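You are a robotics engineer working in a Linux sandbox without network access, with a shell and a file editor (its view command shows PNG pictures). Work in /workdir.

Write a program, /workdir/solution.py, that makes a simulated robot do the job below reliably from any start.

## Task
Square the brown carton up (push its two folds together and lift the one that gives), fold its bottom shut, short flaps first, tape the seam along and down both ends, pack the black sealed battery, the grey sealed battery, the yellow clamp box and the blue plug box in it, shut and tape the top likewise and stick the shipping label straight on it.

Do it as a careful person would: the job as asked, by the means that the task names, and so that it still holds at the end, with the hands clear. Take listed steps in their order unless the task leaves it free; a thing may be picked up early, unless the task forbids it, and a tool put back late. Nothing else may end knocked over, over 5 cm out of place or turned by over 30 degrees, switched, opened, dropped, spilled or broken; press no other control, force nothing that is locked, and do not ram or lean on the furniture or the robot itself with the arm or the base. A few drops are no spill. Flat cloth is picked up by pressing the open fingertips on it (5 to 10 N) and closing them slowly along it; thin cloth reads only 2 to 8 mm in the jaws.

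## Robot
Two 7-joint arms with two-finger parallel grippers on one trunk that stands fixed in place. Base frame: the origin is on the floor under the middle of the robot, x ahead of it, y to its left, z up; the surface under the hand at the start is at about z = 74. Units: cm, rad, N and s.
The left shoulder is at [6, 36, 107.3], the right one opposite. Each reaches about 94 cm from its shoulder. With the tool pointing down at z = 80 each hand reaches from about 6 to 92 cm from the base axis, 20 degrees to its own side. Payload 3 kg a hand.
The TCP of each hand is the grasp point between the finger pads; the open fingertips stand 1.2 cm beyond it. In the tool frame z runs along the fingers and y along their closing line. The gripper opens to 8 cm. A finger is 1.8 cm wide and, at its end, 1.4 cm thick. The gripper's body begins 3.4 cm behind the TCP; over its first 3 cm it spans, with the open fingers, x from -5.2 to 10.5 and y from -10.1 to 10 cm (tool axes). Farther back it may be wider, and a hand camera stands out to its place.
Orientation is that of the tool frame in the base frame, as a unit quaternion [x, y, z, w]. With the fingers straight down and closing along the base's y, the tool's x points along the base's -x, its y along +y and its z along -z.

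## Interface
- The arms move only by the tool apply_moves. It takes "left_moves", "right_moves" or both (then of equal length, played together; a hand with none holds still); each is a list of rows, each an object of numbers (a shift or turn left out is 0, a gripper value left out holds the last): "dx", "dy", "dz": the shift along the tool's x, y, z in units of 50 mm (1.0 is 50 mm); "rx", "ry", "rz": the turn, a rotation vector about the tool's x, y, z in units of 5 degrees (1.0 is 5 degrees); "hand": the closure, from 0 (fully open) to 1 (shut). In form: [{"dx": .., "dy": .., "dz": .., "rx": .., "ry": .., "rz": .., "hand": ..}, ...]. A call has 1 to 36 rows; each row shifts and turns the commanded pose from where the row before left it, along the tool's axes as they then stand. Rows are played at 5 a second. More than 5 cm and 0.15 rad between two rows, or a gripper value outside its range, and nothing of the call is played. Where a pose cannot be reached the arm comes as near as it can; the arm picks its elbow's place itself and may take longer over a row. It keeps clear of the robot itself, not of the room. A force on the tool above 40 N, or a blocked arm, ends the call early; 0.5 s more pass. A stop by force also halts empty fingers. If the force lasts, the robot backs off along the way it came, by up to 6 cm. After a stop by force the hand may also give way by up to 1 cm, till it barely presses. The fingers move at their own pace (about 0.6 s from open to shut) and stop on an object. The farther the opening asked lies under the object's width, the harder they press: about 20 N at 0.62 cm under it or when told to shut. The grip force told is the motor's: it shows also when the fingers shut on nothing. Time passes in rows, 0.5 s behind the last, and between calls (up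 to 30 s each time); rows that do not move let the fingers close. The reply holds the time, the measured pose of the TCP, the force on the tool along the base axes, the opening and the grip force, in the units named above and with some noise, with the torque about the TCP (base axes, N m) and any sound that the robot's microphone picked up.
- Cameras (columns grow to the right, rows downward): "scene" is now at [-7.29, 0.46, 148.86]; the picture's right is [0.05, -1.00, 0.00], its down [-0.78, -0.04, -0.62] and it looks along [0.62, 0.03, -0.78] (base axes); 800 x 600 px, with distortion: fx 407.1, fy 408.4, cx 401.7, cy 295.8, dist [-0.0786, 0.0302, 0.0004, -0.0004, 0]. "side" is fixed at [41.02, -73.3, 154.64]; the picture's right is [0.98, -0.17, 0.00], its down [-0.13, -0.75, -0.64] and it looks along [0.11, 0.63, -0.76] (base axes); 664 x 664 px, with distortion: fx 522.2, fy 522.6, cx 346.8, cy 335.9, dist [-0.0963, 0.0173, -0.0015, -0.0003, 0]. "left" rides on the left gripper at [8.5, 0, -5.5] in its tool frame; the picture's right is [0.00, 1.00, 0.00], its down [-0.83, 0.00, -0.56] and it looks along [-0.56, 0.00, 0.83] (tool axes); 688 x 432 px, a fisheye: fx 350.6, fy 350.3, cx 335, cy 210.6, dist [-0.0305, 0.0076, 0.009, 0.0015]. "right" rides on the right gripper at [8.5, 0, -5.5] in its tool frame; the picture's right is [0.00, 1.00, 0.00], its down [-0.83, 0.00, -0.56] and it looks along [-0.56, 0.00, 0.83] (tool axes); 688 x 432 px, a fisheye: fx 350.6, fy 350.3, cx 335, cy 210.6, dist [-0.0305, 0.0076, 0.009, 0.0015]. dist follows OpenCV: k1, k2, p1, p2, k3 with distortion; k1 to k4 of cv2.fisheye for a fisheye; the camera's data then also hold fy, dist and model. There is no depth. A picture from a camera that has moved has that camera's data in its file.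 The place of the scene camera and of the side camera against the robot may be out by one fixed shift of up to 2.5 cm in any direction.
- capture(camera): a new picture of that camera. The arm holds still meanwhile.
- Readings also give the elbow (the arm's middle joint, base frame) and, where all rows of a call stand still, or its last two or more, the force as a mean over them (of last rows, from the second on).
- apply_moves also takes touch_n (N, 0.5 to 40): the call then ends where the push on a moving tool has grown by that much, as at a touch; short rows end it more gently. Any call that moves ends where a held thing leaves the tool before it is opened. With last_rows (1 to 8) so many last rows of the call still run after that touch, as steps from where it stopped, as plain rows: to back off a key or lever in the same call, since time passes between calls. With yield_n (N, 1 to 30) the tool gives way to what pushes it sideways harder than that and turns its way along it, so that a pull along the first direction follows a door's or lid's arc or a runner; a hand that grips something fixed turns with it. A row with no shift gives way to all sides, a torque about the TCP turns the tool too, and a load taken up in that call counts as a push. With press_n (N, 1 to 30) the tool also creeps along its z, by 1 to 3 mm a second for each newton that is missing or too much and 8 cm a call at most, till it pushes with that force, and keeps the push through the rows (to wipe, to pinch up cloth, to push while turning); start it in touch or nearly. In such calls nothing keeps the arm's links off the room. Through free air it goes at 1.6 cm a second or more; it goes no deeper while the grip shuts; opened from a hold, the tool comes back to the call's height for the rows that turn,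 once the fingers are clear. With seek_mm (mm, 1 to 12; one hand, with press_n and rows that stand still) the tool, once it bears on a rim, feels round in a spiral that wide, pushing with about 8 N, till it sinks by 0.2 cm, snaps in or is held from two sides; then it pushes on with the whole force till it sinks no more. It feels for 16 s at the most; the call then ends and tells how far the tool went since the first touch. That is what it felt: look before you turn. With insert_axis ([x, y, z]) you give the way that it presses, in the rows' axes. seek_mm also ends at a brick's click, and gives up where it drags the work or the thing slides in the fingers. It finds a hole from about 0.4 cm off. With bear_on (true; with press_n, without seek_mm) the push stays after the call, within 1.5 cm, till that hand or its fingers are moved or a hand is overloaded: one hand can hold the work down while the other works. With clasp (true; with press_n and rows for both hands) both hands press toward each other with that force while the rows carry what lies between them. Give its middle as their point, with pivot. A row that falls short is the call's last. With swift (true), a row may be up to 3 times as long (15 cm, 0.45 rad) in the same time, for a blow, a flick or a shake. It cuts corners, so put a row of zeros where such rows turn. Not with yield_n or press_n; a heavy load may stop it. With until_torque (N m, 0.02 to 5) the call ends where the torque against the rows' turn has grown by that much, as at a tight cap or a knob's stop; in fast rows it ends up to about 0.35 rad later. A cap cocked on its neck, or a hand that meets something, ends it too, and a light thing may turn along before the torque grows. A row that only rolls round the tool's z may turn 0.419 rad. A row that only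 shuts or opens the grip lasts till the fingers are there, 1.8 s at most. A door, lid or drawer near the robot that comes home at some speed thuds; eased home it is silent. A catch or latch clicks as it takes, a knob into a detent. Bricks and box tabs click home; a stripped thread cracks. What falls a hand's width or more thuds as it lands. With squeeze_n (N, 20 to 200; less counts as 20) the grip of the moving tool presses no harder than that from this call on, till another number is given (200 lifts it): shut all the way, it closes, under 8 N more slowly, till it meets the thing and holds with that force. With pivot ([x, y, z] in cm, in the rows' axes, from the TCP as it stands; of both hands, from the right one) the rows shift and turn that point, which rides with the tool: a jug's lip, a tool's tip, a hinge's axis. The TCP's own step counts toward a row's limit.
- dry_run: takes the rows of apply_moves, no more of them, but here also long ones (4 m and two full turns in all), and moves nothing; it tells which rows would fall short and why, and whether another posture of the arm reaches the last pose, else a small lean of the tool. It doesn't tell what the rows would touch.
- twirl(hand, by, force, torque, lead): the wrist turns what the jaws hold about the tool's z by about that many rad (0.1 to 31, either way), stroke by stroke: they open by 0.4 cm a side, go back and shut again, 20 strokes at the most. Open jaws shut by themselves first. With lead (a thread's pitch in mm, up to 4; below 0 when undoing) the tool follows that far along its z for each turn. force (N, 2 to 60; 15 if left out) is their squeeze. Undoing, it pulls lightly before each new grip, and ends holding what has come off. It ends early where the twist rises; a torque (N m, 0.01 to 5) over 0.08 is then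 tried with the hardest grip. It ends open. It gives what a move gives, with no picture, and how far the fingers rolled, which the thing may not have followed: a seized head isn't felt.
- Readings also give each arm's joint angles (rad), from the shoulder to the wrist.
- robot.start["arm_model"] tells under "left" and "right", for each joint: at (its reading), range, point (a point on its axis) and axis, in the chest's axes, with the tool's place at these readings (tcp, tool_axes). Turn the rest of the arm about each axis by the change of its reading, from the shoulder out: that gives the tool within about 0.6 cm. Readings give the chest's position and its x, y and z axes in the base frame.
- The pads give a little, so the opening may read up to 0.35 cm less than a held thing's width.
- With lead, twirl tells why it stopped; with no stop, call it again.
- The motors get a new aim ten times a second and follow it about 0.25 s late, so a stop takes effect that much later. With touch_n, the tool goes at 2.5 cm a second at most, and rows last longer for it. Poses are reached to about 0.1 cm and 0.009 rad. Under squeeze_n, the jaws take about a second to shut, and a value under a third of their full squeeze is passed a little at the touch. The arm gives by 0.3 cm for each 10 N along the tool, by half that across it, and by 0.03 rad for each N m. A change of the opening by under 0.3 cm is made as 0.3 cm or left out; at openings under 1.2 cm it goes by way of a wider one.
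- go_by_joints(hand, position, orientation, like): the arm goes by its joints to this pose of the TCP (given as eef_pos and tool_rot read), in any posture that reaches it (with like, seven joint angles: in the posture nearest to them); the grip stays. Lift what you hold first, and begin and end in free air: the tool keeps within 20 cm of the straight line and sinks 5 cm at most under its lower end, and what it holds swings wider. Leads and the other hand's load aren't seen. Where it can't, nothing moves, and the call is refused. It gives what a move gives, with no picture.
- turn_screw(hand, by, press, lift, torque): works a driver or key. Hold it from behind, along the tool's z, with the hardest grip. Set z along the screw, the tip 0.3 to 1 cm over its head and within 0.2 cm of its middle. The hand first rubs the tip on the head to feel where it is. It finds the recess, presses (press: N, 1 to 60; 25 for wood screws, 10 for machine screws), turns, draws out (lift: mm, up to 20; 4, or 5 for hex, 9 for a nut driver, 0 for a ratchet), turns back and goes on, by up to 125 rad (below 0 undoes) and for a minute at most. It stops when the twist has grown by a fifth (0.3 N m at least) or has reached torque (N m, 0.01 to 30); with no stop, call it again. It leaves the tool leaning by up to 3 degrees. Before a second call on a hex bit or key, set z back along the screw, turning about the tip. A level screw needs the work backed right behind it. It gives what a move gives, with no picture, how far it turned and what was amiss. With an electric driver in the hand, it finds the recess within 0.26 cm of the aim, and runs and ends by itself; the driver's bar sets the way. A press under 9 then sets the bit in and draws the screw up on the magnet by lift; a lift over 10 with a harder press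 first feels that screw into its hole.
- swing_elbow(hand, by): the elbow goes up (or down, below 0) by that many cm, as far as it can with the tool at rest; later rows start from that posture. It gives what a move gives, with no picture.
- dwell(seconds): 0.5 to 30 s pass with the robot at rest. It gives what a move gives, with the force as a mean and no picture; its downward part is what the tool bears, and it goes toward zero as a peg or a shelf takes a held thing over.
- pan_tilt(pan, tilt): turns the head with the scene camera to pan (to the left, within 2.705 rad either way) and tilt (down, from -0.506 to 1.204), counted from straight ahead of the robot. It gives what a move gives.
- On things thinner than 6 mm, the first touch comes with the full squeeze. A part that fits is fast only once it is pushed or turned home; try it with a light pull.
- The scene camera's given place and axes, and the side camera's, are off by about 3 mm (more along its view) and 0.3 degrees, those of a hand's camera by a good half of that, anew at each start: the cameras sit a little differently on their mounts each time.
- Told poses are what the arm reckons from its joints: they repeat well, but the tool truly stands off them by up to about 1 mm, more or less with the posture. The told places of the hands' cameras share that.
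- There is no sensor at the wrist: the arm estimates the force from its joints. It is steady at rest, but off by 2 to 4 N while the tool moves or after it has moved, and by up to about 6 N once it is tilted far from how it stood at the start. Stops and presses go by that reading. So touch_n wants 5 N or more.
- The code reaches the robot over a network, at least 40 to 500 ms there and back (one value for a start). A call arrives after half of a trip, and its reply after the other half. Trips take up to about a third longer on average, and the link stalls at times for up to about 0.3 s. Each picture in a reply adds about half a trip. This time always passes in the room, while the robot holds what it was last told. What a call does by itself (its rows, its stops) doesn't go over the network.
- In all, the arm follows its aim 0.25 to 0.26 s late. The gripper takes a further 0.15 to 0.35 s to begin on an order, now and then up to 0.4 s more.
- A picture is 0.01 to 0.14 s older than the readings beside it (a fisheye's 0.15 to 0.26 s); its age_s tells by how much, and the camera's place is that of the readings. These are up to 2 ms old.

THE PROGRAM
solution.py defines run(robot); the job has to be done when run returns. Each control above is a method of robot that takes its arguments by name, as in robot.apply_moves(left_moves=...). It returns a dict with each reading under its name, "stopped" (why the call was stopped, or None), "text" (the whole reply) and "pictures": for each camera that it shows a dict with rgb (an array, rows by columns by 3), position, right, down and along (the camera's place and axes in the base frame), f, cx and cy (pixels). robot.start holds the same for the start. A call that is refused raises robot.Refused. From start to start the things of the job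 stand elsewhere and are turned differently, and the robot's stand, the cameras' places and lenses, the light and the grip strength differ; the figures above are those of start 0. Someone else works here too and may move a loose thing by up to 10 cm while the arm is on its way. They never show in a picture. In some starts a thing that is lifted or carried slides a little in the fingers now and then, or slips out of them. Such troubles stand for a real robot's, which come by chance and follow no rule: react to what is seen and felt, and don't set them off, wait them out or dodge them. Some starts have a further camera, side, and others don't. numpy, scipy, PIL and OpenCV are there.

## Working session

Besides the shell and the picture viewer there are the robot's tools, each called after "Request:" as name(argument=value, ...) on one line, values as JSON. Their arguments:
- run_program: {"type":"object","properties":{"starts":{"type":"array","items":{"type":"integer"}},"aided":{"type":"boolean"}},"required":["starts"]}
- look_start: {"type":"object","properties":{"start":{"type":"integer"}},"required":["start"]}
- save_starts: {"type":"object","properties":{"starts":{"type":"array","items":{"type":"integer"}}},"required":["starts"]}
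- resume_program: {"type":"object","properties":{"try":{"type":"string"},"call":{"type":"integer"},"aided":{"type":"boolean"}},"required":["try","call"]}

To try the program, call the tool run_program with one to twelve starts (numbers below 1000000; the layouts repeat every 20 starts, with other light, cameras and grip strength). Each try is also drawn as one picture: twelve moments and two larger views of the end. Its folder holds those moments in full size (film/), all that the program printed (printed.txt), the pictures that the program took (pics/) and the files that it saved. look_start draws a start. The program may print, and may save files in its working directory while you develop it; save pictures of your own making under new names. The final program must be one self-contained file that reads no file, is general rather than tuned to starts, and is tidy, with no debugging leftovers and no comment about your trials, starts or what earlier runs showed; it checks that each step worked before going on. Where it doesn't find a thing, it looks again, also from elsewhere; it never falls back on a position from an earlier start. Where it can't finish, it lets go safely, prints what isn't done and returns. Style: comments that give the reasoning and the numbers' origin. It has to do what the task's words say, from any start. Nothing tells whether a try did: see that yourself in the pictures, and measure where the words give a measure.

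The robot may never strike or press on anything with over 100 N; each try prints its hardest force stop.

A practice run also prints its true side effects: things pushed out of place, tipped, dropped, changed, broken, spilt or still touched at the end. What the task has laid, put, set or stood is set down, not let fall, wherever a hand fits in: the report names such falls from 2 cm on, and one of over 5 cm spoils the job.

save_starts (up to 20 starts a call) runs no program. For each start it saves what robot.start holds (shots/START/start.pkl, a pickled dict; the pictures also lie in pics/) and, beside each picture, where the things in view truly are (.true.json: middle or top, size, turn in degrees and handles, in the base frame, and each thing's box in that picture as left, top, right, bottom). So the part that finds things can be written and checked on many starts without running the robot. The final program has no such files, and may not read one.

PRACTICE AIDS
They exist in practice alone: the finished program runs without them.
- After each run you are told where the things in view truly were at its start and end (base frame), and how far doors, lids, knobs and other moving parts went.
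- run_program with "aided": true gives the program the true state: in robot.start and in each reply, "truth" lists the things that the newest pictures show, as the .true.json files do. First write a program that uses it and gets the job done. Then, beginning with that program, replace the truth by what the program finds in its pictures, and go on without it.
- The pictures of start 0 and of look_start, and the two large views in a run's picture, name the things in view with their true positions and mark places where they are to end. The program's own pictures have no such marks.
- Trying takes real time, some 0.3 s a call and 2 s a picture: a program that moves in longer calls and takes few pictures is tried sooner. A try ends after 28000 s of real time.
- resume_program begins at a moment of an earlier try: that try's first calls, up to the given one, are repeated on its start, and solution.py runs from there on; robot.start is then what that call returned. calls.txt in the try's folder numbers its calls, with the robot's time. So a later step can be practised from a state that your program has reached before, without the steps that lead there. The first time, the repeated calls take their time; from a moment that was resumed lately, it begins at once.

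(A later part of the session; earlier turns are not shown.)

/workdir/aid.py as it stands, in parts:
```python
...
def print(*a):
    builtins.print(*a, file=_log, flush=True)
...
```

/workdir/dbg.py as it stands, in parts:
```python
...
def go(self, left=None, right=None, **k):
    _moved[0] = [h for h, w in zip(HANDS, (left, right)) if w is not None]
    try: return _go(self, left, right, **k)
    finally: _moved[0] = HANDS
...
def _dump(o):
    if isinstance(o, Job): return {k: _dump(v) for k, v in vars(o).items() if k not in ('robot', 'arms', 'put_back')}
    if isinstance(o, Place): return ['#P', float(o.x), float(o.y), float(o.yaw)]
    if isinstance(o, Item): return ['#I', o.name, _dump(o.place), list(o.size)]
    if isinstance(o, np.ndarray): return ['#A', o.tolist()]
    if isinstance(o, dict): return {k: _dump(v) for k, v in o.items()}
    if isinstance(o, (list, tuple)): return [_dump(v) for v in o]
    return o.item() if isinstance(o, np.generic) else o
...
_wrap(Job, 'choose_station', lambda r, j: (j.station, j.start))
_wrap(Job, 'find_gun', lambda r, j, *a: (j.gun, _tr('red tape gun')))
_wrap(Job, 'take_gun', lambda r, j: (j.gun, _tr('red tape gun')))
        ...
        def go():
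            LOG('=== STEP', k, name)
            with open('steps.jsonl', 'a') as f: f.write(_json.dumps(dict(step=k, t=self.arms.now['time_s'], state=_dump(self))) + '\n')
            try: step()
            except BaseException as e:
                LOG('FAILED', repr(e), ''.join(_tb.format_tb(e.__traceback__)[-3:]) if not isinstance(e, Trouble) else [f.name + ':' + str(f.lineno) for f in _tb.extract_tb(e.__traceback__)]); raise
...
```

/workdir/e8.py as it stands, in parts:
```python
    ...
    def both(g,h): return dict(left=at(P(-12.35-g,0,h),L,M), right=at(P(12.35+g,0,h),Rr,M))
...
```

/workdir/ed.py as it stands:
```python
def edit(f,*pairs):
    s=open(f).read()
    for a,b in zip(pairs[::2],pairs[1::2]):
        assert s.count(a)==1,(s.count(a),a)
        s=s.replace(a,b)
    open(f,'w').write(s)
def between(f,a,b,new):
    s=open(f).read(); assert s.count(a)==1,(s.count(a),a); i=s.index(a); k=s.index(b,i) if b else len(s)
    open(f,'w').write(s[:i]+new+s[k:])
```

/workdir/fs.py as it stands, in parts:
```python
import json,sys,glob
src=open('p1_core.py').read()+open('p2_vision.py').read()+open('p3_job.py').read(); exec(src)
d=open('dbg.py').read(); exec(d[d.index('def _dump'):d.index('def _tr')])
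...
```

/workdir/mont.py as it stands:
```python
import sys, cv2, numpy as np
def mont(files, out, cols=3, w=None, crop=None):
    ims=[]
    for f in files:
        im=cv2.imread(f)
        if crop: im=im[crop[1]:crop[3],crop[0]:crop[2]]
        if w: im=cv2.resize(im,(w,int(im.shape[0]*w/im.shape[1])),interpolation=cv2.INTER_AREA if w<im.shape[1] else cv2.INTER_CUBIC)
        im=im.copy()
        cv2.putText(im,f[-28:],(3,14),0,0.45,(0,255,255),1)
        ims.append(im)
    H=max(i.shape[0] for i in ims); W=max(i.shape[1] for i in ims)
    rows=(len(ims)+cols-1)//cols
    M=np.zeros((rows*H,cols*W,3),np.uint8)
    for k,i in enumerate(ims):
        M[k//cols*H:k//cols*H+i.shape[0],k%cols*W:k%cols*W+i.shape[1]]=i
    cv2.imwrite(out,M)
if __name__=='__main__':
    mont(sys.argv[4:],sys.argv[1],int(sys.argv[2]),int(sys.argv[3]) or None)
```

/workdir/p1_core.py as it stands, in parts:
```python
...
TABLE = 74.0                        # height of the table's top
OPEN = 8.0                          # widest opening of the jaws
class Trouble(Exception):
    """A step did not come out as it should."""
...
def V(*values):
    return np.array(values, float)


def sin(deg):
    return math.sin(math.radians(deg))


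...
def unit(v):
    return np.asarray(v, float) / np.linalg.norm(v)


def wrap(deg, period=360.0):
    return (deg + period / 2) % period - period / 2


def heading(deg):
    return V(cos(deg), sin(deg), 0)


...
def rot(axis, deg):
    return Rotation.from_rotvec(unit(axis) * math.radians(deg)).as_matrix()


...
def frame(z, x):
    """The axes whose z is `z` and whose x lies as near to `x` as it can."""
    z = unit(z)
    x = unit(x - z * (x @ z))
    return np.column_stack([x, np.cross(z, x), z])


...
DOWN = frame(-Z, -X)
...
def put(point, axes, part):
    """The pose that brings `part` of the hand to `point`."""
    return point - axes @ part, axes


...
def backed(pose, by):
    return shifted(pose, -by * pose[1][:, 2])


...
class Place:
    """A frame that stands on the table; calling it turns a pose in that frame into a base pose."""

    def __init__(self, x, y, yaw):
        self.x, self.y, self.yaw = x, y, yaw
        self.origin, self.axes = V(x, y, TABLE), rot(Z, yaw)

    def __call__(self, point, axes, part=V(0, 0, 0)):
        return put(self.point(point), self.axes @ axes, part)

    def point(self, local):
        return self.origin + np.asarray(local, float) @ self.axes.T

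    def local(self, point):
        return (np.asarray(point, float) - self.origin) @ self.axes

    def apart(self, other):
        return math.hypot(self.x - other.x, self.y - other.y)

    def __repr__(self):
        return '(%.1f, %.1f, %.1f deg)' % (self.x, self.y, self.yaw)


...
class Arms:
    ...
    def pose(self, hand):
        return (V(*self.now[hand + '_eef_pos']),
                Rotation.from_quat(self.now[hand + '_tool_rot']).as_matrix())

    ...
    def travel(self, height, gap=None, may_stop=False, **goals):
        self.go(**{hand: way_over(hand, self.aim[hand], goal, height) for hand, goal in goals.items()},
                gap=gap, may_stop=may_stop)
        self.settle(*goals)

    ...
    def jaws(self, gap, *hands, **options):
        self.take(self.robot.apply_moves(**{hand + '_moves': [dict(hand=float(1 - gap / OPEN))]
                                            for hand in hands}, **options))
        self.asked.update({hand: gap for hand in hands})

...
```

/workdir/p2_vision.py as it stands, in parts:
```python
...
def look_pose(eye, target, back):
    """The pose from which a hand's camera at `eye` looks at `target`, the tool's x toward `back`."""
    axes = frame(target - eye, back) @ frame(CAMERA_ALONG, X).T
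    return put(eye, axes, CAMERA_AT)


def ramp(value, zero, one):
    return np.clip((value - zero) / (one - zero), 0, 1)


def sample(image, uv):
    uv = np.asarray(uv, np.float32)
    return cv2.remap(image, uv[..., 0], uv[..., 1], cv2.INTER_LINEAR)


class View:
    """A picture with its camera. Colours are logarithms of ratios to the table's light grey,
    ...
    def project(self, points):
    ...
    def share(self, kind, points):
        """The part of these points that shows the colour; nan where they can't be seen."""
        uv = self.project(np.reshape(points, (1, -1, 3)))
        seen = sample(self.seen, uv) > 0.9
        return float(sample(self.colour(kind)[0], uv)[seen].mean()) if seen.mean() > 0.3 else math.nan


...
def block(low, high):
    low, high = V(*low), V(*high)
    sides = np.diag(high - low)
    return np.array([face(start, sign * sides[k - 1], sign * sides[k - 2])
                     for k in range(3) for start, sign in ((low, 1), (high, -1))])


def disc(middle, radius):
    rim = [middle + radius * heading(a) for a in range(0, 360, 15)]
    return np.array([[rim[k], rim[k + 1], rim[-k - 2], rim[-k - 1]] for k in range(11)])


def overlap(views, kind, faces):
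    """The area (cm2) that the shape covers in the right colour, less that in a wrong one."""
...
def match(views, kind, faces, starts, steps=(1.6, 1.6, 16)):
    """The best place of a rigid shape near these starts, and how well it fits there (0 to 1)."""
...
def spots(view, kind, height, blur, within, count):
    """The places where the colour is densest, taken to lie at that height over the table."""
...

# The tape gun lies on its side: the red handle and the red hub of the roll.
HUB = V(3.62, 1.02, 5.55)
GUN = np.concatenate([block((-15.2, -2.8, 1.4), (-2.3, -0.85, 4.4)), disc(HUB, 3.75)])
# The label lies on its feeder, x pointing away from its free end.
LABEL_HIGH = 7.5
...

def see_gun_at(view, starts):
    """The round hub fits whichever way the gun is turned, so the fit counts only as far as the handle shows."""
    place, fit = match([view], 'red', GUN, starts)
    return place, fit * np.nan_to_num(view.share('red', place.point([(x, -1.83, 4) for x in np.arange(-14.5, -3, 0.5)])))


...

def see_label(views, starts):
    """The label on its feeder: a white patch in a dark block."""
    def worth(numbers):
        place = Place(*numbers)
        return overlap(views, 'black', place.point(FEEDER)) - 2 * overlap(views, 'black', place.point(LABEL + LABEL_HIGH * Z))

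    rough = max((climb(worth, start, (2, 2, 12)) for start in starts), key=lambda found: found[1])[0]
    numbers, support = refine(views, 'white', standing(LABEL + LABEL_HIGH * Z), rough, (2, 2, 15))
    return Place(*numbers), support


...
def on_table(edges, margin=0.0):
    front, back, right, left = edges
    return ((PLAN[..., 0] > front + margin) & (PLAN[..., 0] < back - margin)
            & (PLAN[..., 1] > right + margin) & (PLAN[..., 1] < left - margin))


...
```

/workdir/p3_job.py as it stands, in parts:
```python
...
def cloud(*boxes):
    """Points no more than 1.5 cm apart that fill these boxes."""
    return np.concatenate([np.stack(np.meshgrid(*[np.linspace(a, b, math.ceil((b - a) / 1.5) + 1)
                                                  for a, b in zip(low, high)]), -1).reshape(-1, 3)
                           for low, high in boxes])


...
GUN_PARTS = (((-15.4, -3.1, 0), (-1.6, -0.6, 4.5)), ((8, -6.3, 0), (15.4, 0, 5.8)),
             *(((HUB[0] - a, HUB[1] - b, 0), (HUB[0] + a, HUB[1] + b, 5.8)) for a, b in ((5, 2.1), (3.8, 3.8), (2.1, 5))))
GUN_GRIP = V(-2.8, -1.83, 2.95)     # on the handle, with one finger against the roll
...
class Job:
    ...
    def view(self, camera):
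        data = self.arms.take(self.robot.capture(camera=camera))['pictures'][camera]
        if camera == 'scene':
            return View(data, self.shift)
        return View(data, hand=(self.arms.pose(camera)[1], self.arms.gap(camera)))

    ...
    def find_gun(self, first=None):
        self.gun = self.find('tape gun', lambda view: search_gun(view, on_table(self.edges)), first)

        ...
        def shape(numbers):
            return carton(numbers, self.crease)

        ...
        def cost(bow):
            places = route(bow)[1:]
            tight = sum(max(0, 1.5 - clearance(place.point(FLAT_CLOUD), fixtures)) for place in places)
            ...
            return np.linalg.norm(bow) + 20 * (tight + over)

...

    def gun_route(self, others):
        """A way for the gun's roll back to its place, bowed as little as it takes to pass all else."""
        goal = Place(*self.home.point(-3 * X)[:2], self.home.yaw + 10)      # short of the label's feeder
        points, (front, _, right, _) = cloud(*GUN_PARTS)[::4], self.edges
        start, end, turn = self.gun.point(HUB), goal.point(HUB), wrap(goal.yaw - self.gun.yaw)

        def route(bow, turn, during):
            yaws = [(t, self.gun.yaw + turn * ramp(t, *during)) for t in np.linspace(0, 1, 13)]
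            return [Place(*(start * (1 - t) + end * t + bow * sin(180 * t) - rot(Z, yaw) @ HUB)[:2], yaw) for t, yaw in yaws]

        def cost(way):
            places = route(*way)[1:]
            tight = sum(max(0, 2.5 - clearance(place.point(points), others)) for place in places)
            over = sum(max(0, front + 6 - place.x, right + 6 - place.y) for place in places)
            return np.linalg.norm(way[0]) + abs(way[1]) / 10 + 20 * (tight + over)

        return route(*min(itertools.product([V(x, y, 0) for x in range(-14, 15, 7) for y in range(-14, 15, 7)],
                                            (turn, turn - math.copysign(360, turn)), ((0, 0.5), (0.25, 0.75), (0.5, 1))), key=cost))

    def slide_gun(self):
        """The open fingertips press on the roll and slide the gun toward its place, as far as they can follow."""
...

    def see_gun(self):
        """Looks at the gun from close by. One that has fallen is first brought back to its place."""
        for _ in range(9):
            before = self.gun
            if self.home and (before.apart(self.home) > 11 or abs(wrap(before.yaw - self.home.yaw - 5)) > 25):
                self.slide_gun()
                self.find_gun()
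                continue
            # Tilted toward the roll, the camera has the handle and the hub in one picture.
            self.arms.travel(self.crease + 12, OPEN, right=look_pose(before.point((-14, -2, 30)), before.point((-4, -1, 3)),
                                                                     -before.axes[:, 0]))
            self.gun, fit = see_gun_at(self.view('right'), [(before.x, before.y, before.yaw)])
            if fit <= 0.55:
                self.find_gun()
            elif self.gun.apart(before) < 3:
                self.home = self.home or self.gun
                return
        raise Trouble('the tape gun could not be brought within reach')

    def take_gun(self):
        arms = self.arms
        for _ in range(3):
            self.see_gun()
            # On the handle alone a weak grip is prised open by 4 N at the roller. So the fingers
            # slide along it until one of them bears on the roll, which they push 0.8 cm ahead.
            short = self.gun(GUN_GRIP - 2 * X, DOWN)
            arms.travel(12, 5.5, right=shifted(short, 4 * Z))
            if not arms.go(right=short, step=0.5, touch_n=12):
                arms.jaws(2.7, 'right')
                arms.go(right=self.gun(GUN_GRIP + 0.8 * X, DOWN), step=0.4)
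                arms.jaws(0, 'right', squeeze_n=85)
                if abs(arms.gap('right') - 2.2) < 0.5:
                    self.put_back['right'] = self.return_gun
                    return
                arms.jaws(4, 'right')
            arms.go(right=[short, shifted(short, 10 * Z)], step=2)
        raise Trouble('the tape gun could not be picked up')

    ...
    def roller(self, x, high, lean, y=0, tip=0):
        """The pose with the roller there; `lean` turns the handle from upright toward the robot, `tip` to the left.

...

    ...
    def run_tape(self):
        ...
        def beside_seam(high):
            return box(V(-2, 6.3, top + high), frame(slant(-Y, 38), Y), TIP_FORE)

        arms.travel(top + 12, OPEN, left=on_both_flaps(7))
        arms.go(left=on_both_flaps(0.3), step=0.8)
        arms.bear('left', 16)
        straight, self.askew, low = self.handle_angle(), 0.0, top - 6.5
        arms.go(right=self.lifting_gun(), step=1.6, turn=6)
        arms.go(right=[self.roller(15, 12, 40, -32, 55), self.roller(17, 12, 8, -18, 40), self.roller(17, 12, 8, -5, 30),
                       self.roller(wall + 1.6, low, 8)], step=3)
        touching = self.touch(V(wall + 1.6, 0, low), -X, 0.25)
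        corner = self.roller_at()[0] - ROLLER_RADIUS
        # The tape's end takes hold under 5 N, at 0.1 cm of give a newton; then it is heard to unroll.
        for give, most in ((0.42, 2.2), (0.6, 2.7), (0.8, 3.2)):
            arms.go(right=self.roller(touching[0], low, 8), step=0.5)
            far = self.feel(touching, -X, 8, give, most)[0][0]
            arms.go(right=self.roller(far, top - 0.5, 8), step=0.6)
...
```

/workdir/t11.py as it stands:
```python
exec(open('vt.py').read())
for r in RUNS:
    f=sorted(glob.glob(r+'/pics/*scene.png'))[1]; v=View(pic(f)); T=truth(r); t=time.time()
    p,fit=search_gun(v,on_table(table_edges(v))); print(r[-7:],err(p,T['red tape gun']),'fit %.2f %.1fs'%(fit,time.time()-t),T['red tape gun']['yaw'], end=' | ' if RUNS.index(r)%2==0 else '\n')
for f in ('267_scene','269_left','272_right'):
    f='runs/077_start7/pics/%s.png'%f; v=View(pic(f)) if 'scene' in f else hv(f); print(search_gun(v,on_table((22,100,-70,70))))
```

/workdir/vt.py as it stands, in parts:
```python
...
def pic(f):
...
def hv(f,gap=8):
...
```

Request:
resume_program(try="075_start7", call=131, aided=true)

```text
start 7: the program crashed; ended at 445 s after 48 calls; force stops 0; side effects: none; picture: runs/078_start7/film.png
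truly, at the start (base frame, cm): brown carton middle [36.7, 10.8, 74.2], turned -91.0 degrees; black sealed battery middle [37.2, 28.5, 76.9], turned 174.0 degrees; brown carton inside top [32.2, 10.8, 82.8], turned -91.0 degrees; grey sealed battery middle [62.3, 24.0, 76.9], turned 141.0 degrees; yellow clamp box middle [60.2, -8.7, 76.0], turned 127.0 degrees; blue plug box middle [49.2, 41.7, 76.2], turned -10.0 degrees; shipping label middle [61.0, -37.5, 81.5], turned -94.0 degrees; brown carton back top flap middle [45.8, -6.3, 75.2], turned to 0.0 degrees (shut 90.0, open 0.0); brown carton right top flap middle [45.4, -9.9, 74.5], turned to -0.0 degrees (shut 90.0, open 0.0); brown carton back wall middle [36.5, -6.2, 75.2], turned to 178.0 degrees (shut 90.0, open 0.0); brown carton right wall middle [36.4, -9.7, 74.5], turned to 2.0 degrees (shut 90.0, open 0.0); brown carton front top flap middle [46.1, 10.6, 74.2], turned to 0.0 degrees (shut 90.0, open 0.0); brown carton left top flap middle [45.7, 14.2, 74.9], turned to 0.0 degrees (shut 90.0, open 0.0); brown carton back bottom flap middle [27.1, -6.1, 75.2], turned to 0.0 degrees (shut 90.0, open 0.0); brown carton right bottom flap middle [27.4, -9.6, 74.5], turned to -0.0 degrees (shut 90.0, open 0.0); brown carton left wall middle [36.8, 14.3, 74.9], turned to 2.0 degrees (shut 90.0, open 0.0)
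truly, at the end (base frame, cm): brown carton middle [50.9, 16.3, 87.6], turned 178.0 degrees; black sealed battery middle [70.1, 42.9, 76.9], turned 90.0 degrees; brown carton inside top [50.6, 7.6, 92.1], turned 178.0 degrees; grey sealed battery middle [61.2, 48.1, 76.9], turned 180.0 degrees; yellow clamp box middle [51.2, 48.9, 76.0], turned -180.0 degrees; blue plug box middle [70.4, 34.1, 76.2], turned -90.0 degrees; shipping label middle [61.0, -37.5, 81.5], turned -94.0 degrees; brown carton front bottom flap middle [50.8, 12.8, 95.3], turned to 52.8 degrees (shut 90.0, open 0.0); brown carton right bottom flap middle [42.6, 7.9, 92.5], turned to 88.2 degrees (shut 90.0, open 0.0); label feeder middle [63.6, -37.7, 77.7], turned -94.0 degrees; brown carton right wall middle [38.3, 8.1, 87.6], turned to 89.0 degrees (shut 90.0, open 0.0); brown carton front top flap middle [50.9, 16.1, 78.3], turned to 1.7 degrees (shut 90.0, open 0.0); brown carton left bottom flap middle [58.3, 7.3, 92.5], turned to 88.2 degrees (shut 90.0, open 0.0); brown carton back bottom flap middle [50.1, 2.4, 95.3], turned to 52.9 degrees (shut 90.0, open 0.0)
truly, parts that move: brown carton back top flap turns from 90 (shut) to 0 (open) degrees: 0 at the start, 0 to 1.7 on the way, 0.4 at the end; brown carton right top flap turns from 90 (shut) to 0 (open) degrees: -0 at the start, -0 to -0 on the way, -0 at the end; brown carton back wall turns from 90 (shut) to 0 (open) degrees: 178 at the start, 91 to 178 on the way, 91 at the end; brown carton right wall turns from 90 (shut) to 0 (open) degrees: 2 at the start, 2 to 89 on the way, 89 at the end; brown carton front top flap turns from 90 (shut) to 0 (open) degrees: 0 at the start, 0 to 1.7 on the way, 1.7 at the end; brown carton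 left top flap turns from 90 (shut) to 0 (open) degrees: 0 at the start, 0 to 1.4 on the way, 1.4 at the end; brown carton back bottom flap turns from 90 (shut) to 0 (open) degrees: 0 at the start, 0 to 90.3 on the way, 52.9 at the end; brown carton right bottom flap turns from 90 (shut) to 0 (open) degrees: -0 at the start, -0 to 90 on the way, 88.2 at the end
Traceback (most recent call last):
  File "solution.py", line 2017, in run
    j=Job(robot); _job[0]=j; vars(j).update(_load(RESUME["state"])); experiment(j,j.arms)
                                                                     ~~~~~~~~~~^^^^^^^^^^
  File "solution.py", line 2013, in experiment
    j.see_box((50,50,89,89)); j.find_gun()
                              ~~~~~~~~~~^^
  File "solution.py", line 1952, in g
    r = f(*a, **k); LOG('       >', name, show(r, *a)); return r
  File "solution.py", line 963, in find_gun
    self.gun = self.find('tape gun', lambda view: search_gun(view, on_table(self.edges)), first)
               ~~~~~~~~~^^^^^^^^^^^^^^^^^^^^^^^^^^^^^^^^^^^^^^^^^^^^^^^^^^^^^^^^^^^^^^^^^^^^^^^^
  File "solution.py", line 936, in find
    raise Trouble('the %s was not found' % name)
<run_path>.Trouble: the tape gun was not found
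```

```bash
cd /workdir && ./lq 078 130 | grep -E "DROP|LANDED|find_gun|slide_gun|TROU|!!|see_box"
```

```text
DROP far 2 [ 17.  -17.9  12. ]
LANDED None w=88
       > see_box ((50.4, 7.7, -2.3 deg), array([53., 53., 89., 89.]), 'w=89')
```

```bash
cd /workdir && ./lq 078 130 | grep -A4 "DROP"; python3 mont.py v/a.png 3 460 $(ls runs/078_start7/pics/*.png | sort -V | tail -8 | head -3)
```

```text
DROP far 2 [ 17.  -17.9  12. ]
 378.4 experiment:1233 L[43.8,6.7,94.3] F[-4,2,17] g8.0 R[68.9,0.2,99.3] F[2,-1,3] g4.0 w=88
 380.7 experiment:1233 L[43.8,6.7,94.3] F[-4,2,17] g8.0 R[68.8,0.2,99.3] F[2,-2,3] g4.0
LANDED None w=88
 381.7 let_go:96 L[43.8,6.7,94.3] F[-4,2,17] g8.0 R[68.8,0.3,99.3] F[2,-2,3] g4.0
```

View /workdir/v/a.png

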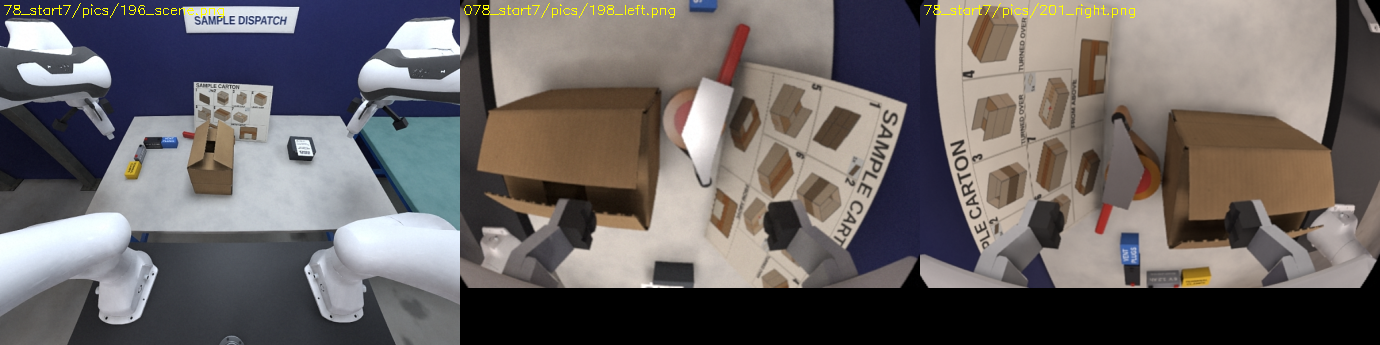

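```bash
cd /workdir && cat > t12.py <<'EOF'
exec(open('vt.py').read())
vs=[hv('runs/078_start7/pics/%s.png'%f) for f in ('198_left','201_right')]
H=block((-15.2,.85,1.4),(-5.5,2.8,4.4))
p,fit=match(vs,'red',H,[(72,14,-80),(72,16,-100)]); print(p,fit)
g=np.dstack(np.meshgrid(np.arange(-18,18,.04),np.arange(8,-8,-.04)))
ims=[]
for v in vs:
    im=np.clip(sample(v.rgb,v.project(p.point(np.dstack([g,np.full(g.shape[:2],5.6)]))))*170,0,255).astype(np.uint8)[...,::-1].copy()
    for x in range(-18,18,2): im[:,int((x+18)/.04)]=(0,255,0) if x==0 else im[:,int((x+18)/.04)]//2
    for y in range(-6,9,2): im[int((8-y)/.04)]=(0,255,0) if y==0 else im[int((8-y)/.04)]//2
    ims.append(im)
cv2.imwrite('v/a.png',np.vstack(ims))
EOF
python3 t12.py
```

```text
(70.6, 13.9, -108.5 deg) 0.4864864864864865
```

View /workdir/v/a.png

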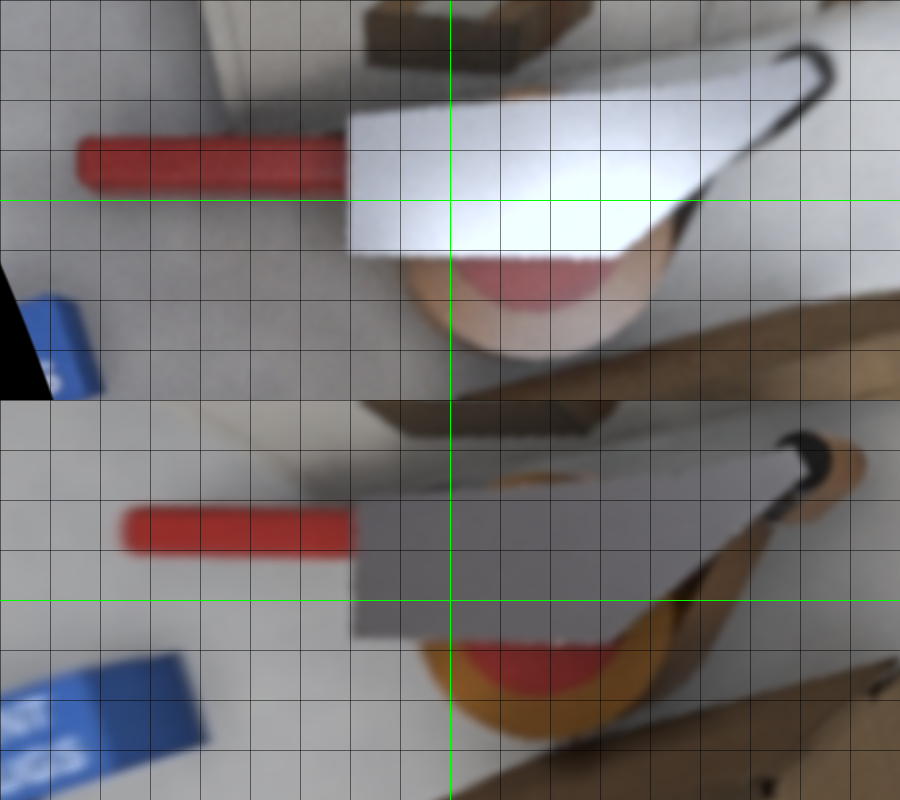

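```bash
cd /workdir && cat > /tmp/e.py <<'EOF'
from ed import *
edit('p1_core.py','''    """A frame that stands on the table; calling it turns a pose in that frame into a base pose."""

    def __init__(self, x, y, yaw):
        self.x, self.y, self.yaw = x, y, yaw
        self.origin, self.axes = V(x, y, TABLE), rot(Z, yaw)
''','''    """A frame that stands on the table; calling it turns a pose in that frame into a base pose.

    With side -1 its points are mirrored in y, as those of a thing that lies on its other side.
    """

    def __init__(self, x, y, yaw, side=1):
        self.x, self.y, self.yaw, self.side = x, y, yaw, side
        self.origin, self.axes = V(x, y, TABLE), rot(Z, yaw) * (1, side, 1)
''','put(self.point(point), self.axes @ axes, part)','put(self.point(point), rot(Z, self.yaw) @ axes, part)')
edit('p2_vision.py','''# The tape gun lies on its side: the red handle and the red hub of the roll.
HUB = V(3.62, 1.02, 5.55)
GUN = np.concatenate([block((-15.2, -2.8, 1.4), (-2.3, -0.85, 4.4)), disc(HUB, 3.75)])
''','''# The red parts of the lying tape gun: the handle and the roll's hub. On its other side a plate hides some of both.
HUB = V(3.62, 1.02, 5.55)
GUN = {1: np.concatenate([block((-15.2, -2.8, 1.4), (-2.3, -0.85, 4.4)), disc(HUB, 3.75)]),
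       -1: np.concatenate([block((-15.2, -2.8, 1.4), (-4, -0.85, 4.4)), np.maximum(disc(HUB, 3.75)[1:], (-9, 1.9, 0))])}
''')
between('p2_vision.py','def see_gun_at(','def see_label(','''def see_gun_at(view, near):
    """The round hub fits whichever way the gun is turned, so the fit counts only as far as the handle shows."""
    place, fit = match([view], 'red', GUN[near.side] * (1, near.side, 1), [(near.x, near.y, near.yaw)])
    place = Place(place.x, place.y, place.yaw, near.side)
    return place, fit * np.nan_to_num(view.share('red', place.point([(x, -1.83, 4) for x in np.arange(-14.5, -5, 0.5)])))


def search_gun(view, within):
    """Each red spot may be the hub of a gun that lies rightly, or the handle or the hub of one that doesn't."""
    def worth(place):
        return overlap([view], 'red', place.point(GUN[place.side]))

    found = []
    for spot in spots(view, 'red', 5, 2, within, 2):
        for side, part in ((1, HUB), (-1, V(-9.6, -1.83, 0)), (-1, HUB + 2.2 * Y)):
            starts = [Place(*(spot - Place(0, 0, yaw, side).point(part)[:2]), yaw, side) for yaw in range(-180, 180, 6)]
            found.append(see_gun_at(view, max(starts, key=worth)))
    return max(found, key=lambda pair: worth(pair[0])) if found else (None, 0.0)


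''')
f='p3_job.py'
between(f,'    def gun_route(self','        def cost(way)','''    def gun_goal(self):
        """Just short of the gun's own place; or, if it has to be turned over first, where there is room for that."""
        if self.gun.side < 0:
            return Place(self.home.x - 3, self.box.y - 34, -47, -1)
        return Place(*self.home.point(-3 * X)[:2], self.home.yaw + 8)

    def gun_route(self, others):
        """A way for the gun's roll to its goal, bowed as little as it takes to pass all else."""
        goal, points, (front, _, right, _) = self.gun_goal(), cloud(*GUN_PARTS)[::4], self.edges
        start, end, turn = self.gun.point(HUB), goal.point(HUB), wrap(goal.yaw - self.gun.yaw)

        def place_at(hub, yaw):
            return Place(*(hub - Place(0, 0, yaw, goal.side).point(HUB))[:2], yaw, goal.side)

        def route(bow, turn, during):
            return [place_at(start * (1 - t) + end * t + bow * sin(180 * t), self.gun.yaw + turn * ramp(t, *during))
                    for t in np.linspace(0, 1, 13)]

''')
between(f,'    def see_gun(self','    def take_gun','''    def turn_gun_over(self):
        """Stands the gun on the edge that its roll and its roller make, and lays it over with a new grip."""
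        arms, gun, edge = self.arms, self.gun, 8.33 * heading(43)
        laid = Place(*gun.point(2 * edge + 5.8 * unit(edge))[:2], gun.yaw - 86 + 180)

        def raised(place, deg, point, axes):
            hinge, turn = place.point(edge), rot(np.cross(Z, place.axes @ edge), deg)
            position, axes = place(point, axes)
            return hinge + turn @ (position - hinge), turn @ axes

        for place, angles, grip in ((gun, range(0, 91, 10), (GUN_GRIP - 2.8 * X, DOWN)),
                                    (laid, range(90, 29, -10), (GUN_GRIP - 10.5 * X, frame(edge, heading(133))))):
            way = [raised(place, deg, *grip) for deg in angles]
            arms.travel(30, 6, right=backed(way[0], 5))
            if arms.go(right=way[0], step=0.5, touch_n=12):
                raise Trouble('the fingers missed the tape gun')
            arms.jaws(0, 'right', squeeze_n=85)
            arms.go(right=way, step=1.2, turn=4)
            arms.jaws(6, 'right')
            arms.go(right=backed(way[-1], 7), step=1)

    def see_gun(self):
        """Looks at the gun from close by. One that has fallen is first brought back to its place."""
        for _ in range(12):
            before, goal = self.gun, self.gun_goal() if self.home else self.gun
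            if before.apart(goal) > (12 if before.side > 0 else 5) or abs(wrap(before.yaw - goal.yaw)) > 25:
                self.slide_gun()
                self.find_gun()
                continue
            # Tilted toward the roll, the camera has the handle and the hub in one picture.
            self.arms.travel(self.crease + 12, OPEN, right=look_pose(before.point((-14, -2, 30)), before.point((-4, -1, 3)),
                                                                     -before.axes[:, 0]))
            self.gun, fit = see_gun_at(self.view('right'), before)
            if fit < 0.5:
                self.find_gun()
            elif self.gun.apart(before) < 3 and before.side < 0:
                self.turn_gun_over()
                self.find_gun()
            elif self.gun.apart(before) < 3:
                self.home = self.home or self.gun
                return
        raise Trouble('the tape gun could not be brought back to its place')

''')
edit(f,"gun.yaw - 86 + 180)","gun.yaw + 94)",
"self.roller(17, 12, 8, -18, 40), self.roller(17, 12, 8, -5, 30),","self.roller(17, 11, 20, -20, 50), self.roller(17, 5, 8, -12, 45),\n                       self.roller(17, min(low, 8), 8, -3, 30),")
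edit('dbg.py',"return ['#P', float(o.x), float(o.y), float(o.yaw)]","return ['#P', float(o.x), float(o.y), float(o.yaw), o.side]","lambda r, j, *a: (j.gun, _tr","lambda r, j, *a: (j.gun, j.gun.side, _tr")
EOF
PYTHONPATH=. python3 /tmp/e.py; cat >> t11.py <<'EOF'
for f in ('196_scene','198_left','201_right'):
    f='runs/078_start7/pics/%s.png'%f; v=View(pic(f)) if 'scene' in f else hv(f); r=search_gun(v,on_table((22,100,-70,70))); print(r, r[0] and r[0].side)
EOF
python3 t11.py
```

```text
_start0  -0.3  -1.2    0 fit 0.93 0.6s 31.0 | _start1  -1.3   0.5    1 fit 0.84 0.5s 34.0
_start2  -1.4  -0.1    0 fit 0.80 0.4s 33.0 | _start3   2.1  -1.6    0 fit 0.86 0.7s 35.0
_start4   0.2  -1.5    0 fit 0.91 0.4s 34.0 | _start6  -1.7  -0.7    0 fit 0.91 0.4s 35.0
_start7  -0.6  -0.3   -0 fit 0.83 0.4s 33.0 | _start8   0.7   0.5    0 fit 0.90 0.5s 12.0
_start9  -0.2  -0.8    0 fit 0.95 0.4s 33.0 | start10  -0.8   0.0    0 fit 0.89 0.5s 32.0
start12   1.0   1.2    0 fit 0.84 0.4s 36.0 | start14   1.7   0.5    1 fit 0.88 0.4s 43.0
((66.9, -0.3, -183.1 deg), np.float64(0.0))
((72.3, -8.0, -57.8 deg), np.float64(0.0))
((66.7, 5.4, -187.5 deg), np.float64(0.0))
((76.0, 25.2, -161.3 deg), np.float64(0.0)) 1
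((70.6, 13.9, -108.9 deg), np.float64(0.3981228019036944)) -1
((70.7, 13.1, -111.0 deg), np.float64(0.41176322530469456)) -1
```

```bash
cd /workdir && ls && wc -l p1_core.py p2_vision.py p3_job.py && cat mk && cat x1.py
```

```text
aid.py
base.py
cam.py
camlib.py
col.py
cv.py
dbg.py
e1.py
e10.py
e11.py
e12.py
e13.py
e2.py
e3.py
e4.py
e5.py
e6.py
e7.py
e8.py
e9.py
ed.py
fs.py
fs2.py
g1.py
g2.py
k1.py
k2.py
k3.py
k4.py
k5.py
kin.py
lays.json
ld.py
lg
lq
ls_
mk
mont.py
p1_core.py
p2_vision.py
p3_job.py
pics
runs
rv.py
shots
solution.py
start0
sv.py
t1.py
t10.py
t11.py
t12.py
t2.py
t3.py
t4.py
t5.py
t6.py
t7.py
t8.py
t9.py
tl.py
tl2.py
v
vt.py
x1.py
  281 p1_core.py
  506 p2_vision.py
 1138 p3_job.py
 1925 total
#!/usr/bin/env python3
"""mk [final] | mk [last=N] [run step]"""
import sys,json,glob
a=sys.argv[1:]; src=''.join(open('/workdir/'+f).read() for f in ('p1_core.py','p2_vision.py','p3_job.py'))
if a!=['final']:
    last=99; res=None
    ex=open('/workdir/'+a.pop(0)[2:]).read() if a and a[0].startswith('x=') else ''
    if a and a[0].startswith('last='): last=int(a.pop(0)[5:])
    if a:
        d=glob.glob('/workdir/runs/'+a[0]+'*')[0]; res=[r for r in map(json.loads,open(d+'/steps.jsonl')) if r['step']==int(a[1])][0]
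        c=[l.split() for l in open(d+'/calls.txt') if l[0].isdigit()]
        print('try',d.split('/')[-1],'call',[l[0] for l in c if float(l[1])<=res['t']+.051 and l[3]!='dry_run'][-1])
    src+=open('/workdir/dbg.py').read()+'RESUME = %r\nLAST = %d\n'%(res,last)
    if ex: src+=ex+'\ndef run(robot):\n    j=Job(robot); _job[0]=j; vars(j).update(_load(RESUME["state"])); experiment(j,j.arms)\n'
compile(src,'s','exec'); open('/workdir/solution.py','w').write(src)
DROPS = [('far', 2), ('near', 2), ('far', 3), ('near', 3),('near',4), ('far', 4)]
def experiment(j,a):
    top=j.crease+1.5*BOARD; wall=LONG+BOARD/2+ROLLER_RADIUS
    j.home=None
    for kind,t in DROPS:
        j.park(); j.take_gun()
        def on(high): return j.box(V(-7.5 if kind=='far' else 2, 0, top + high), frame(slant(heading(-52), 33), -heading(-52)), TIP_FORE)
        a.travel(top + 12, OPEN, left=on(7)); a.go(left=on(0.3), step=0.8); a.bear('left', 16)
        a.go(right=j.lifting_gun(), step=1.6, turn=6)
        j.askew=0
        if kind=='far':
            w=[j.roller(15, 12, 40, -32, 55), j.roller(17, 12, 8, -18, 40), j.roller(17, 12, 8, -5, 30), j.roller(wall + 1.6, top-6.5, 8)]
        else:
            w=[j.roller(-2, 12, 50, -28, 60), j.roller(-9, 12, 42, -23, 50), j.roller(-16, top - 4, 35, -15, 35),j.roller(-17, top - 5.5, 35, -5, 10)]
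        a.go(right=w[:t],step=3)
        LOG('DROP',kind,t,np.round(j.roller_at(),1))
        a.jaws(4,'right'); a.wait(1.5); LOG('LANDED',_tr('red tape gun'),_carton())
        j.put_back.clear(); j.let_go()
        j.see_box((50,50,89,89)); j.find_gun()
        j.see_gun()
```

```bash
cd /workdir && cat p1_core.py
```

```text
"""Erects a flat carton, packs it, tapes it shut and labels it, with two arms.

Lengths are in cm, forces in N and angles in degrees unless said otherwise. A pose is a pair
(position, rotation matrix) of a hand's TCP in the base frame. The sizes of the carton, the
goods, the tape gun and the label are those of the things themselves; where they stand is taken
from pictures alone.
"""
import contextlib
import itertools
import math

import cv2
import numpy as np
from scipy.spatial.transform import Rotation

X, Y, Z = np.eye(3)
HANDS = ('left', 'right')
SIDE = {'left': 1, 'right': -1}
TABLE = 74.0                        # height of the table's top
OPEN = 8.0                          # widest opening of the jaws


class Trouble(Exception):
    """A step did not come out as it should."""


# ------------------------------------------------------------------------------ geometry

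def V(*values):
    return np.array(values, float)


def sin(deg):
    return math.sin(math.radians(deg))


def cos(deg):
    return math.cos(math.radians(deg))


def unit(v):
    return np.asarray(v, float) / np.linalg.norm(v)


def wrap(deg, period=360.0):
    return (deg + period / 2) % period - period / 2


def heading(deg):
    return V(cos(deg), sin(deg), 0)


def bearing(v):
    return math.degrees(math.atan2(v[1], v[0]))


def rot(axis, deg):
    return Rotation.from_rotvec(unit(axis) * math.radians(deg)).as_matrix()


def angle_between(a, b):
    return math.degrees(Rotation.from_matrix(a.T @ b).magnitude())


def frame(z, x):
    """The axes whose z is `z` and whose x lies as near to `x` as it can."""
    z = unit(z)
    x = unit(x - z * (x @ z))
    return np.column_stack([x, np.cross(z, x), z])


def slant(toward, deg):
    """The direction that leaves the straight way down by `deg` toward a level direction."""
    return toward * sin(deg) - Z * cos(deg)


DOWN = frame(-Z, -X)
# The middle of the fingertips' end and its two corners, in the tool's axes.
TIP, TIP_FORE, TIP_AFT = V(0, 0, 1.2), V(0.9, 0, 1.2), V(-0.9, 0, 1.2)


def put(point, axes, part):
    """The pose that brings `part` of the hand to `point`."""
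    return point - axes @ part, axes


def shifted(pose, by):
    return pose[0] + by, pose[1]


def backed(pose, by):
    return shifted(pose, -by * pose[1][:, 2])


def rolled(hand, deg):
    """Fingers down, and the camera turned outward from the robot's side by `deg`.

    The last joint allows about -90 to 190.
    """
    return frame(-Z, heading(180 - SIDE[hand] * deg))


def swing_and_roll(hand, axes):
    """Splits an orientation into its slant (a rotation vector) and its outward roll."""
    about = np.cross(-Z, axes[:, 2])
    swing = about / (np.linalg.norm(about) + 1e-9) * math.acos(np.clip(-axes[2, 2], -1, 1))
    x = Rotation.from_rotvec(-swing).apply(axes[:, 0].copy())
    return swing, 60 + wrap(SIDE[hand] * (180 - bearing(x)) - 60)


def way_over(hand, start, goal, height):
    """Up to that height over the table, across and down; the wrist rolls the way it can."""
    up, over = (V(p[0], p[1], max(p[2], TABLE + height)) for p in (start[0], goal[0]))
    (swing, roll), (swing_to, roll_to) = (swing_and_roll(hand, pose[1]) for pose in (start, goal))
    halfway = Rotation.from_rotvec((swing + swing_to) / 2).as_matrix() @ rolled(hand, (roll + roll_to) / 2)
    return [(up, start[1]), ((up + over) / 2, halfway), (over, goal[1]), goal]


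class Place:
    """A frame that stands on the table; calling it turns a pose in that frame into a base pose.

    With side -1 its points are mirrored in y, as those of a thing that lies on its other side.
    """

    def __init__(self, x, y, yaw, side=1):
        self.x, self.y, self.yaw, self.side = x, y, yaw, side
        self.origin, self.axes = V(x, y, TABLE), rot(Z, yaw) * (1, side, 1)

    def __call__(self, point, axes, part=V(0, 0, 0)):
        return put(self.point(point), rot(Z, self.yaw) @ axes, part)

    def point(self, local):
        return self.origin + np.asarray(local, float) @ self.axes.T

    def local(self, point):
        return (np.asarray(point, float) - self.origin) @ self.axes

    def apart(self, other):
        return math.hypot(self.x - other.x, self.y - other.y)

    def __repr__(self):
        return '(%.1f, %.1f, %.1f deg)' % (self.x, self.y, self.yaw)


# ------------------------------------------------------------------------------ moving

class Arms:
    """Turns poses into the relative rows of apply_moves, and keeps the newest readings."""

    def __init__(self, robot):
        self.robot = robot
        self.now = dict(robot.start)
        self.aim = {hand: self.pose(hand) for hand in HANDS}
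        self.asked = {hand: self.gap(hand) for hand in HANDS}
        self.heard = ''

    def pose(self, hand):
        return (V(*self.now[hand + '_eef_pos']),
                Rotation.from_quat(self.now[hand + '_tool_rot']).as_matrix())

    def force(self, hand):
        return V(*self.now[hand + '_force'])

    def torque(self, hand):
        return V(*self.now[hand + '_wrist_torque'])

    def gap(self, hand):
        return self.now[hand + '_finger_gap']

    def take(self, reply):
        self.now.update(reply)
        self.heard += ' ' + str(reply.get('heard') or '')
        return reply

    def settle(self, *hands):
        """After a stop or a press the robot goes on from where the hand is, not from its aim.

        A turn of under 1.5 degrees is only the wrist's give, and the robot's own aim has none.
        """
        for hand in hands:
            (position, axes), aimed = self.pose(hand), self.aim[hand][1]
            self.aim[hand] = position, aimed if angle_between(axes, aimed) < 1.5 else axes

    @staticmethod
    def rows(start, path):
        (p, axes), rows = start, []
        for q, turned, gap in path:
            shift = axes.T @ (q - p) / 5.0
            turn = np.degrees(Rotation.from_matrix(axes.T @ turned).as_rotvec()) / 5.0
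            row = dict(zip(('dx', 'dy', 'dz', 'rx', 'ry', 'rz'), map(float, [*shift, *turn])))
            if gap is not None:
                row['hand'] = float(np.clip(1 - gap / OPEN, 0, 1))
            rows.append(row)
            p, axes = q, turned
        return rows

    def paths(self, ways, step, turn, gap):
        """Cuts the ways into rows of at most `step` cm and `turn` degrees, the hands in time."""
        last = {hand: self.aim[hand] for hand in ways}
        paths = {hand: [] for hand in ways}
        for k in range(max(map(len, ways.values()))):
            goals = {hand: way[min(k, len(way) - 1)] for hand, way in ways.items()}
            count = max(max(1, math.ceil(np.linalg.norm(goal[0] - last[hand][0]) / step),
                            math.ceil(angle_between(goal[1], last[hand][1]) / turn))
                        for hand, goal in goals.items())
            for hand, goal in goals.items():
                p, axes = last[hand]
                about = Rotation.from_matrix(axes.T @ goal[1]).as_rotvec()
                for part in np.arange(1, count + 1) / count:
                    paths[hand].append((p + (goal[0] - p) * part,
                                        axes @ Rotation.from_rotvec(about * part).as_matrix(),
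                                        goal[2] if len(goal) > 2 else gap))
                last[hand] = goal[:2]
        return paths

    def go(self, left=None, right=None, step=4.5, turn=8.0, gap=None, may_stop=False, **options):
        """Moves one hand or both through poses (each may carry an opening as a third entry).

        Returns whether it stopped early, if that is allowed or asked for with touch_n.
        """
        ways = {hand: way if isinstance(way, list) else [way]
                for hand, way in zip(HANDS, (left, right)) if way is not None}
        paths = self.paths(ways, step, turn, gap)
        self.heard = ''
        for first in range(0, len(next(iter(paths.values()))), 36):
            parts = {hand: path[first:first + 36] for hand, path in paths.items()}
            moves = {hand + '_moves': self.rows(self.aim[hand], part) for hand, part in parts.items()}
            reply = self.take(self.robot.apply_moves(**moves, **options))
            for hand, part in parts.items():
                self.aim[hand] = part[-1][:2]
                if part[-1][2] is not None:
                    self.asked[hand] = part[-1][2]
            stopped, short = reply.get('stopped'), any('out of reach' in key for key in reply)
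            missed = short and not stopped and not all(map(self.near_aim, ways))
            if stopped or short or 'press_n' in options:
                self.settle(*ways)
            if missed and not may_stop:
                raise Trouble('a pose is out of reach')
            if stopped and not may_stop and 'touch_n' not in options:
                raise Trouble(stopped)
            if stopped or missed:
                return True
        return False

    def near_aim(self, hand):
        """The robot keeps a wide margin round itself; a fingertip's width less serves as well."""
        (position, axes), aim = self.pose(hand), self.aim[hand]
        return np.linalg.norm(position - aim[0]) < 1.4 and angle_between(axes, aim[1]) < 5

    def one(self, hand, way, **options):
        return self.go(**{hand: way}, **options)

    def travel(self, height, gap=None, may_stop=False, **goals):
        self.go(**{hand: way_over(hand, self.aim[hand], goal, height) for hand, goal in goals.items()},
                gap=gap, may_stop=may_stop)
        self.settle(*goals)

    def unwind(self, hand, pose):
        """Takes the pose with the elbow up: long moves leave the joints wound toward their stops."""
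        like = V(0, -0.6, 0, 2.55, 0, 1.2, -0.8)
        if np.abs(V(*self.now[hand + '_joint angles']) - like).max() > 0.6:
            self.take(self.robot.go_by_joints(hand=hand, position=pose[0].tolist(), like=like.tolist(),
                                              orientation=Rotation.from_matrix(pose[1]).as_quat().tolist()))
            self.aim[hand] = pose
            self.settle(hand)

    def reaches(self, hand, way):
        rows = self.rows(self.aim[hand], [(*pose, None) for pose in way])
        return not any('fall short' in key for key in self.robot.dry_run(**{hand + '_moves': rows}))

    def jaws(self, gap, *hands, **options):
        self.take(self.robot.apply_moves(**{hand + '_moves': [dict(hand=float(1 - gap / OPEN))]
                                            for hand in hands}, **options))
        self.asked.update({hand: gap for hand in hands})

    def bear(self, hand, newtons, rows=5):
        """Presses along the fingers and keeps the push while the other hand works."""
        self.one(hand, [self.aim[hand]] * rows, press_n=newtons, bear_on=True)

    def wait(self, seconds):
        self.take(self.robot.dwell(seconds=seconds))
```

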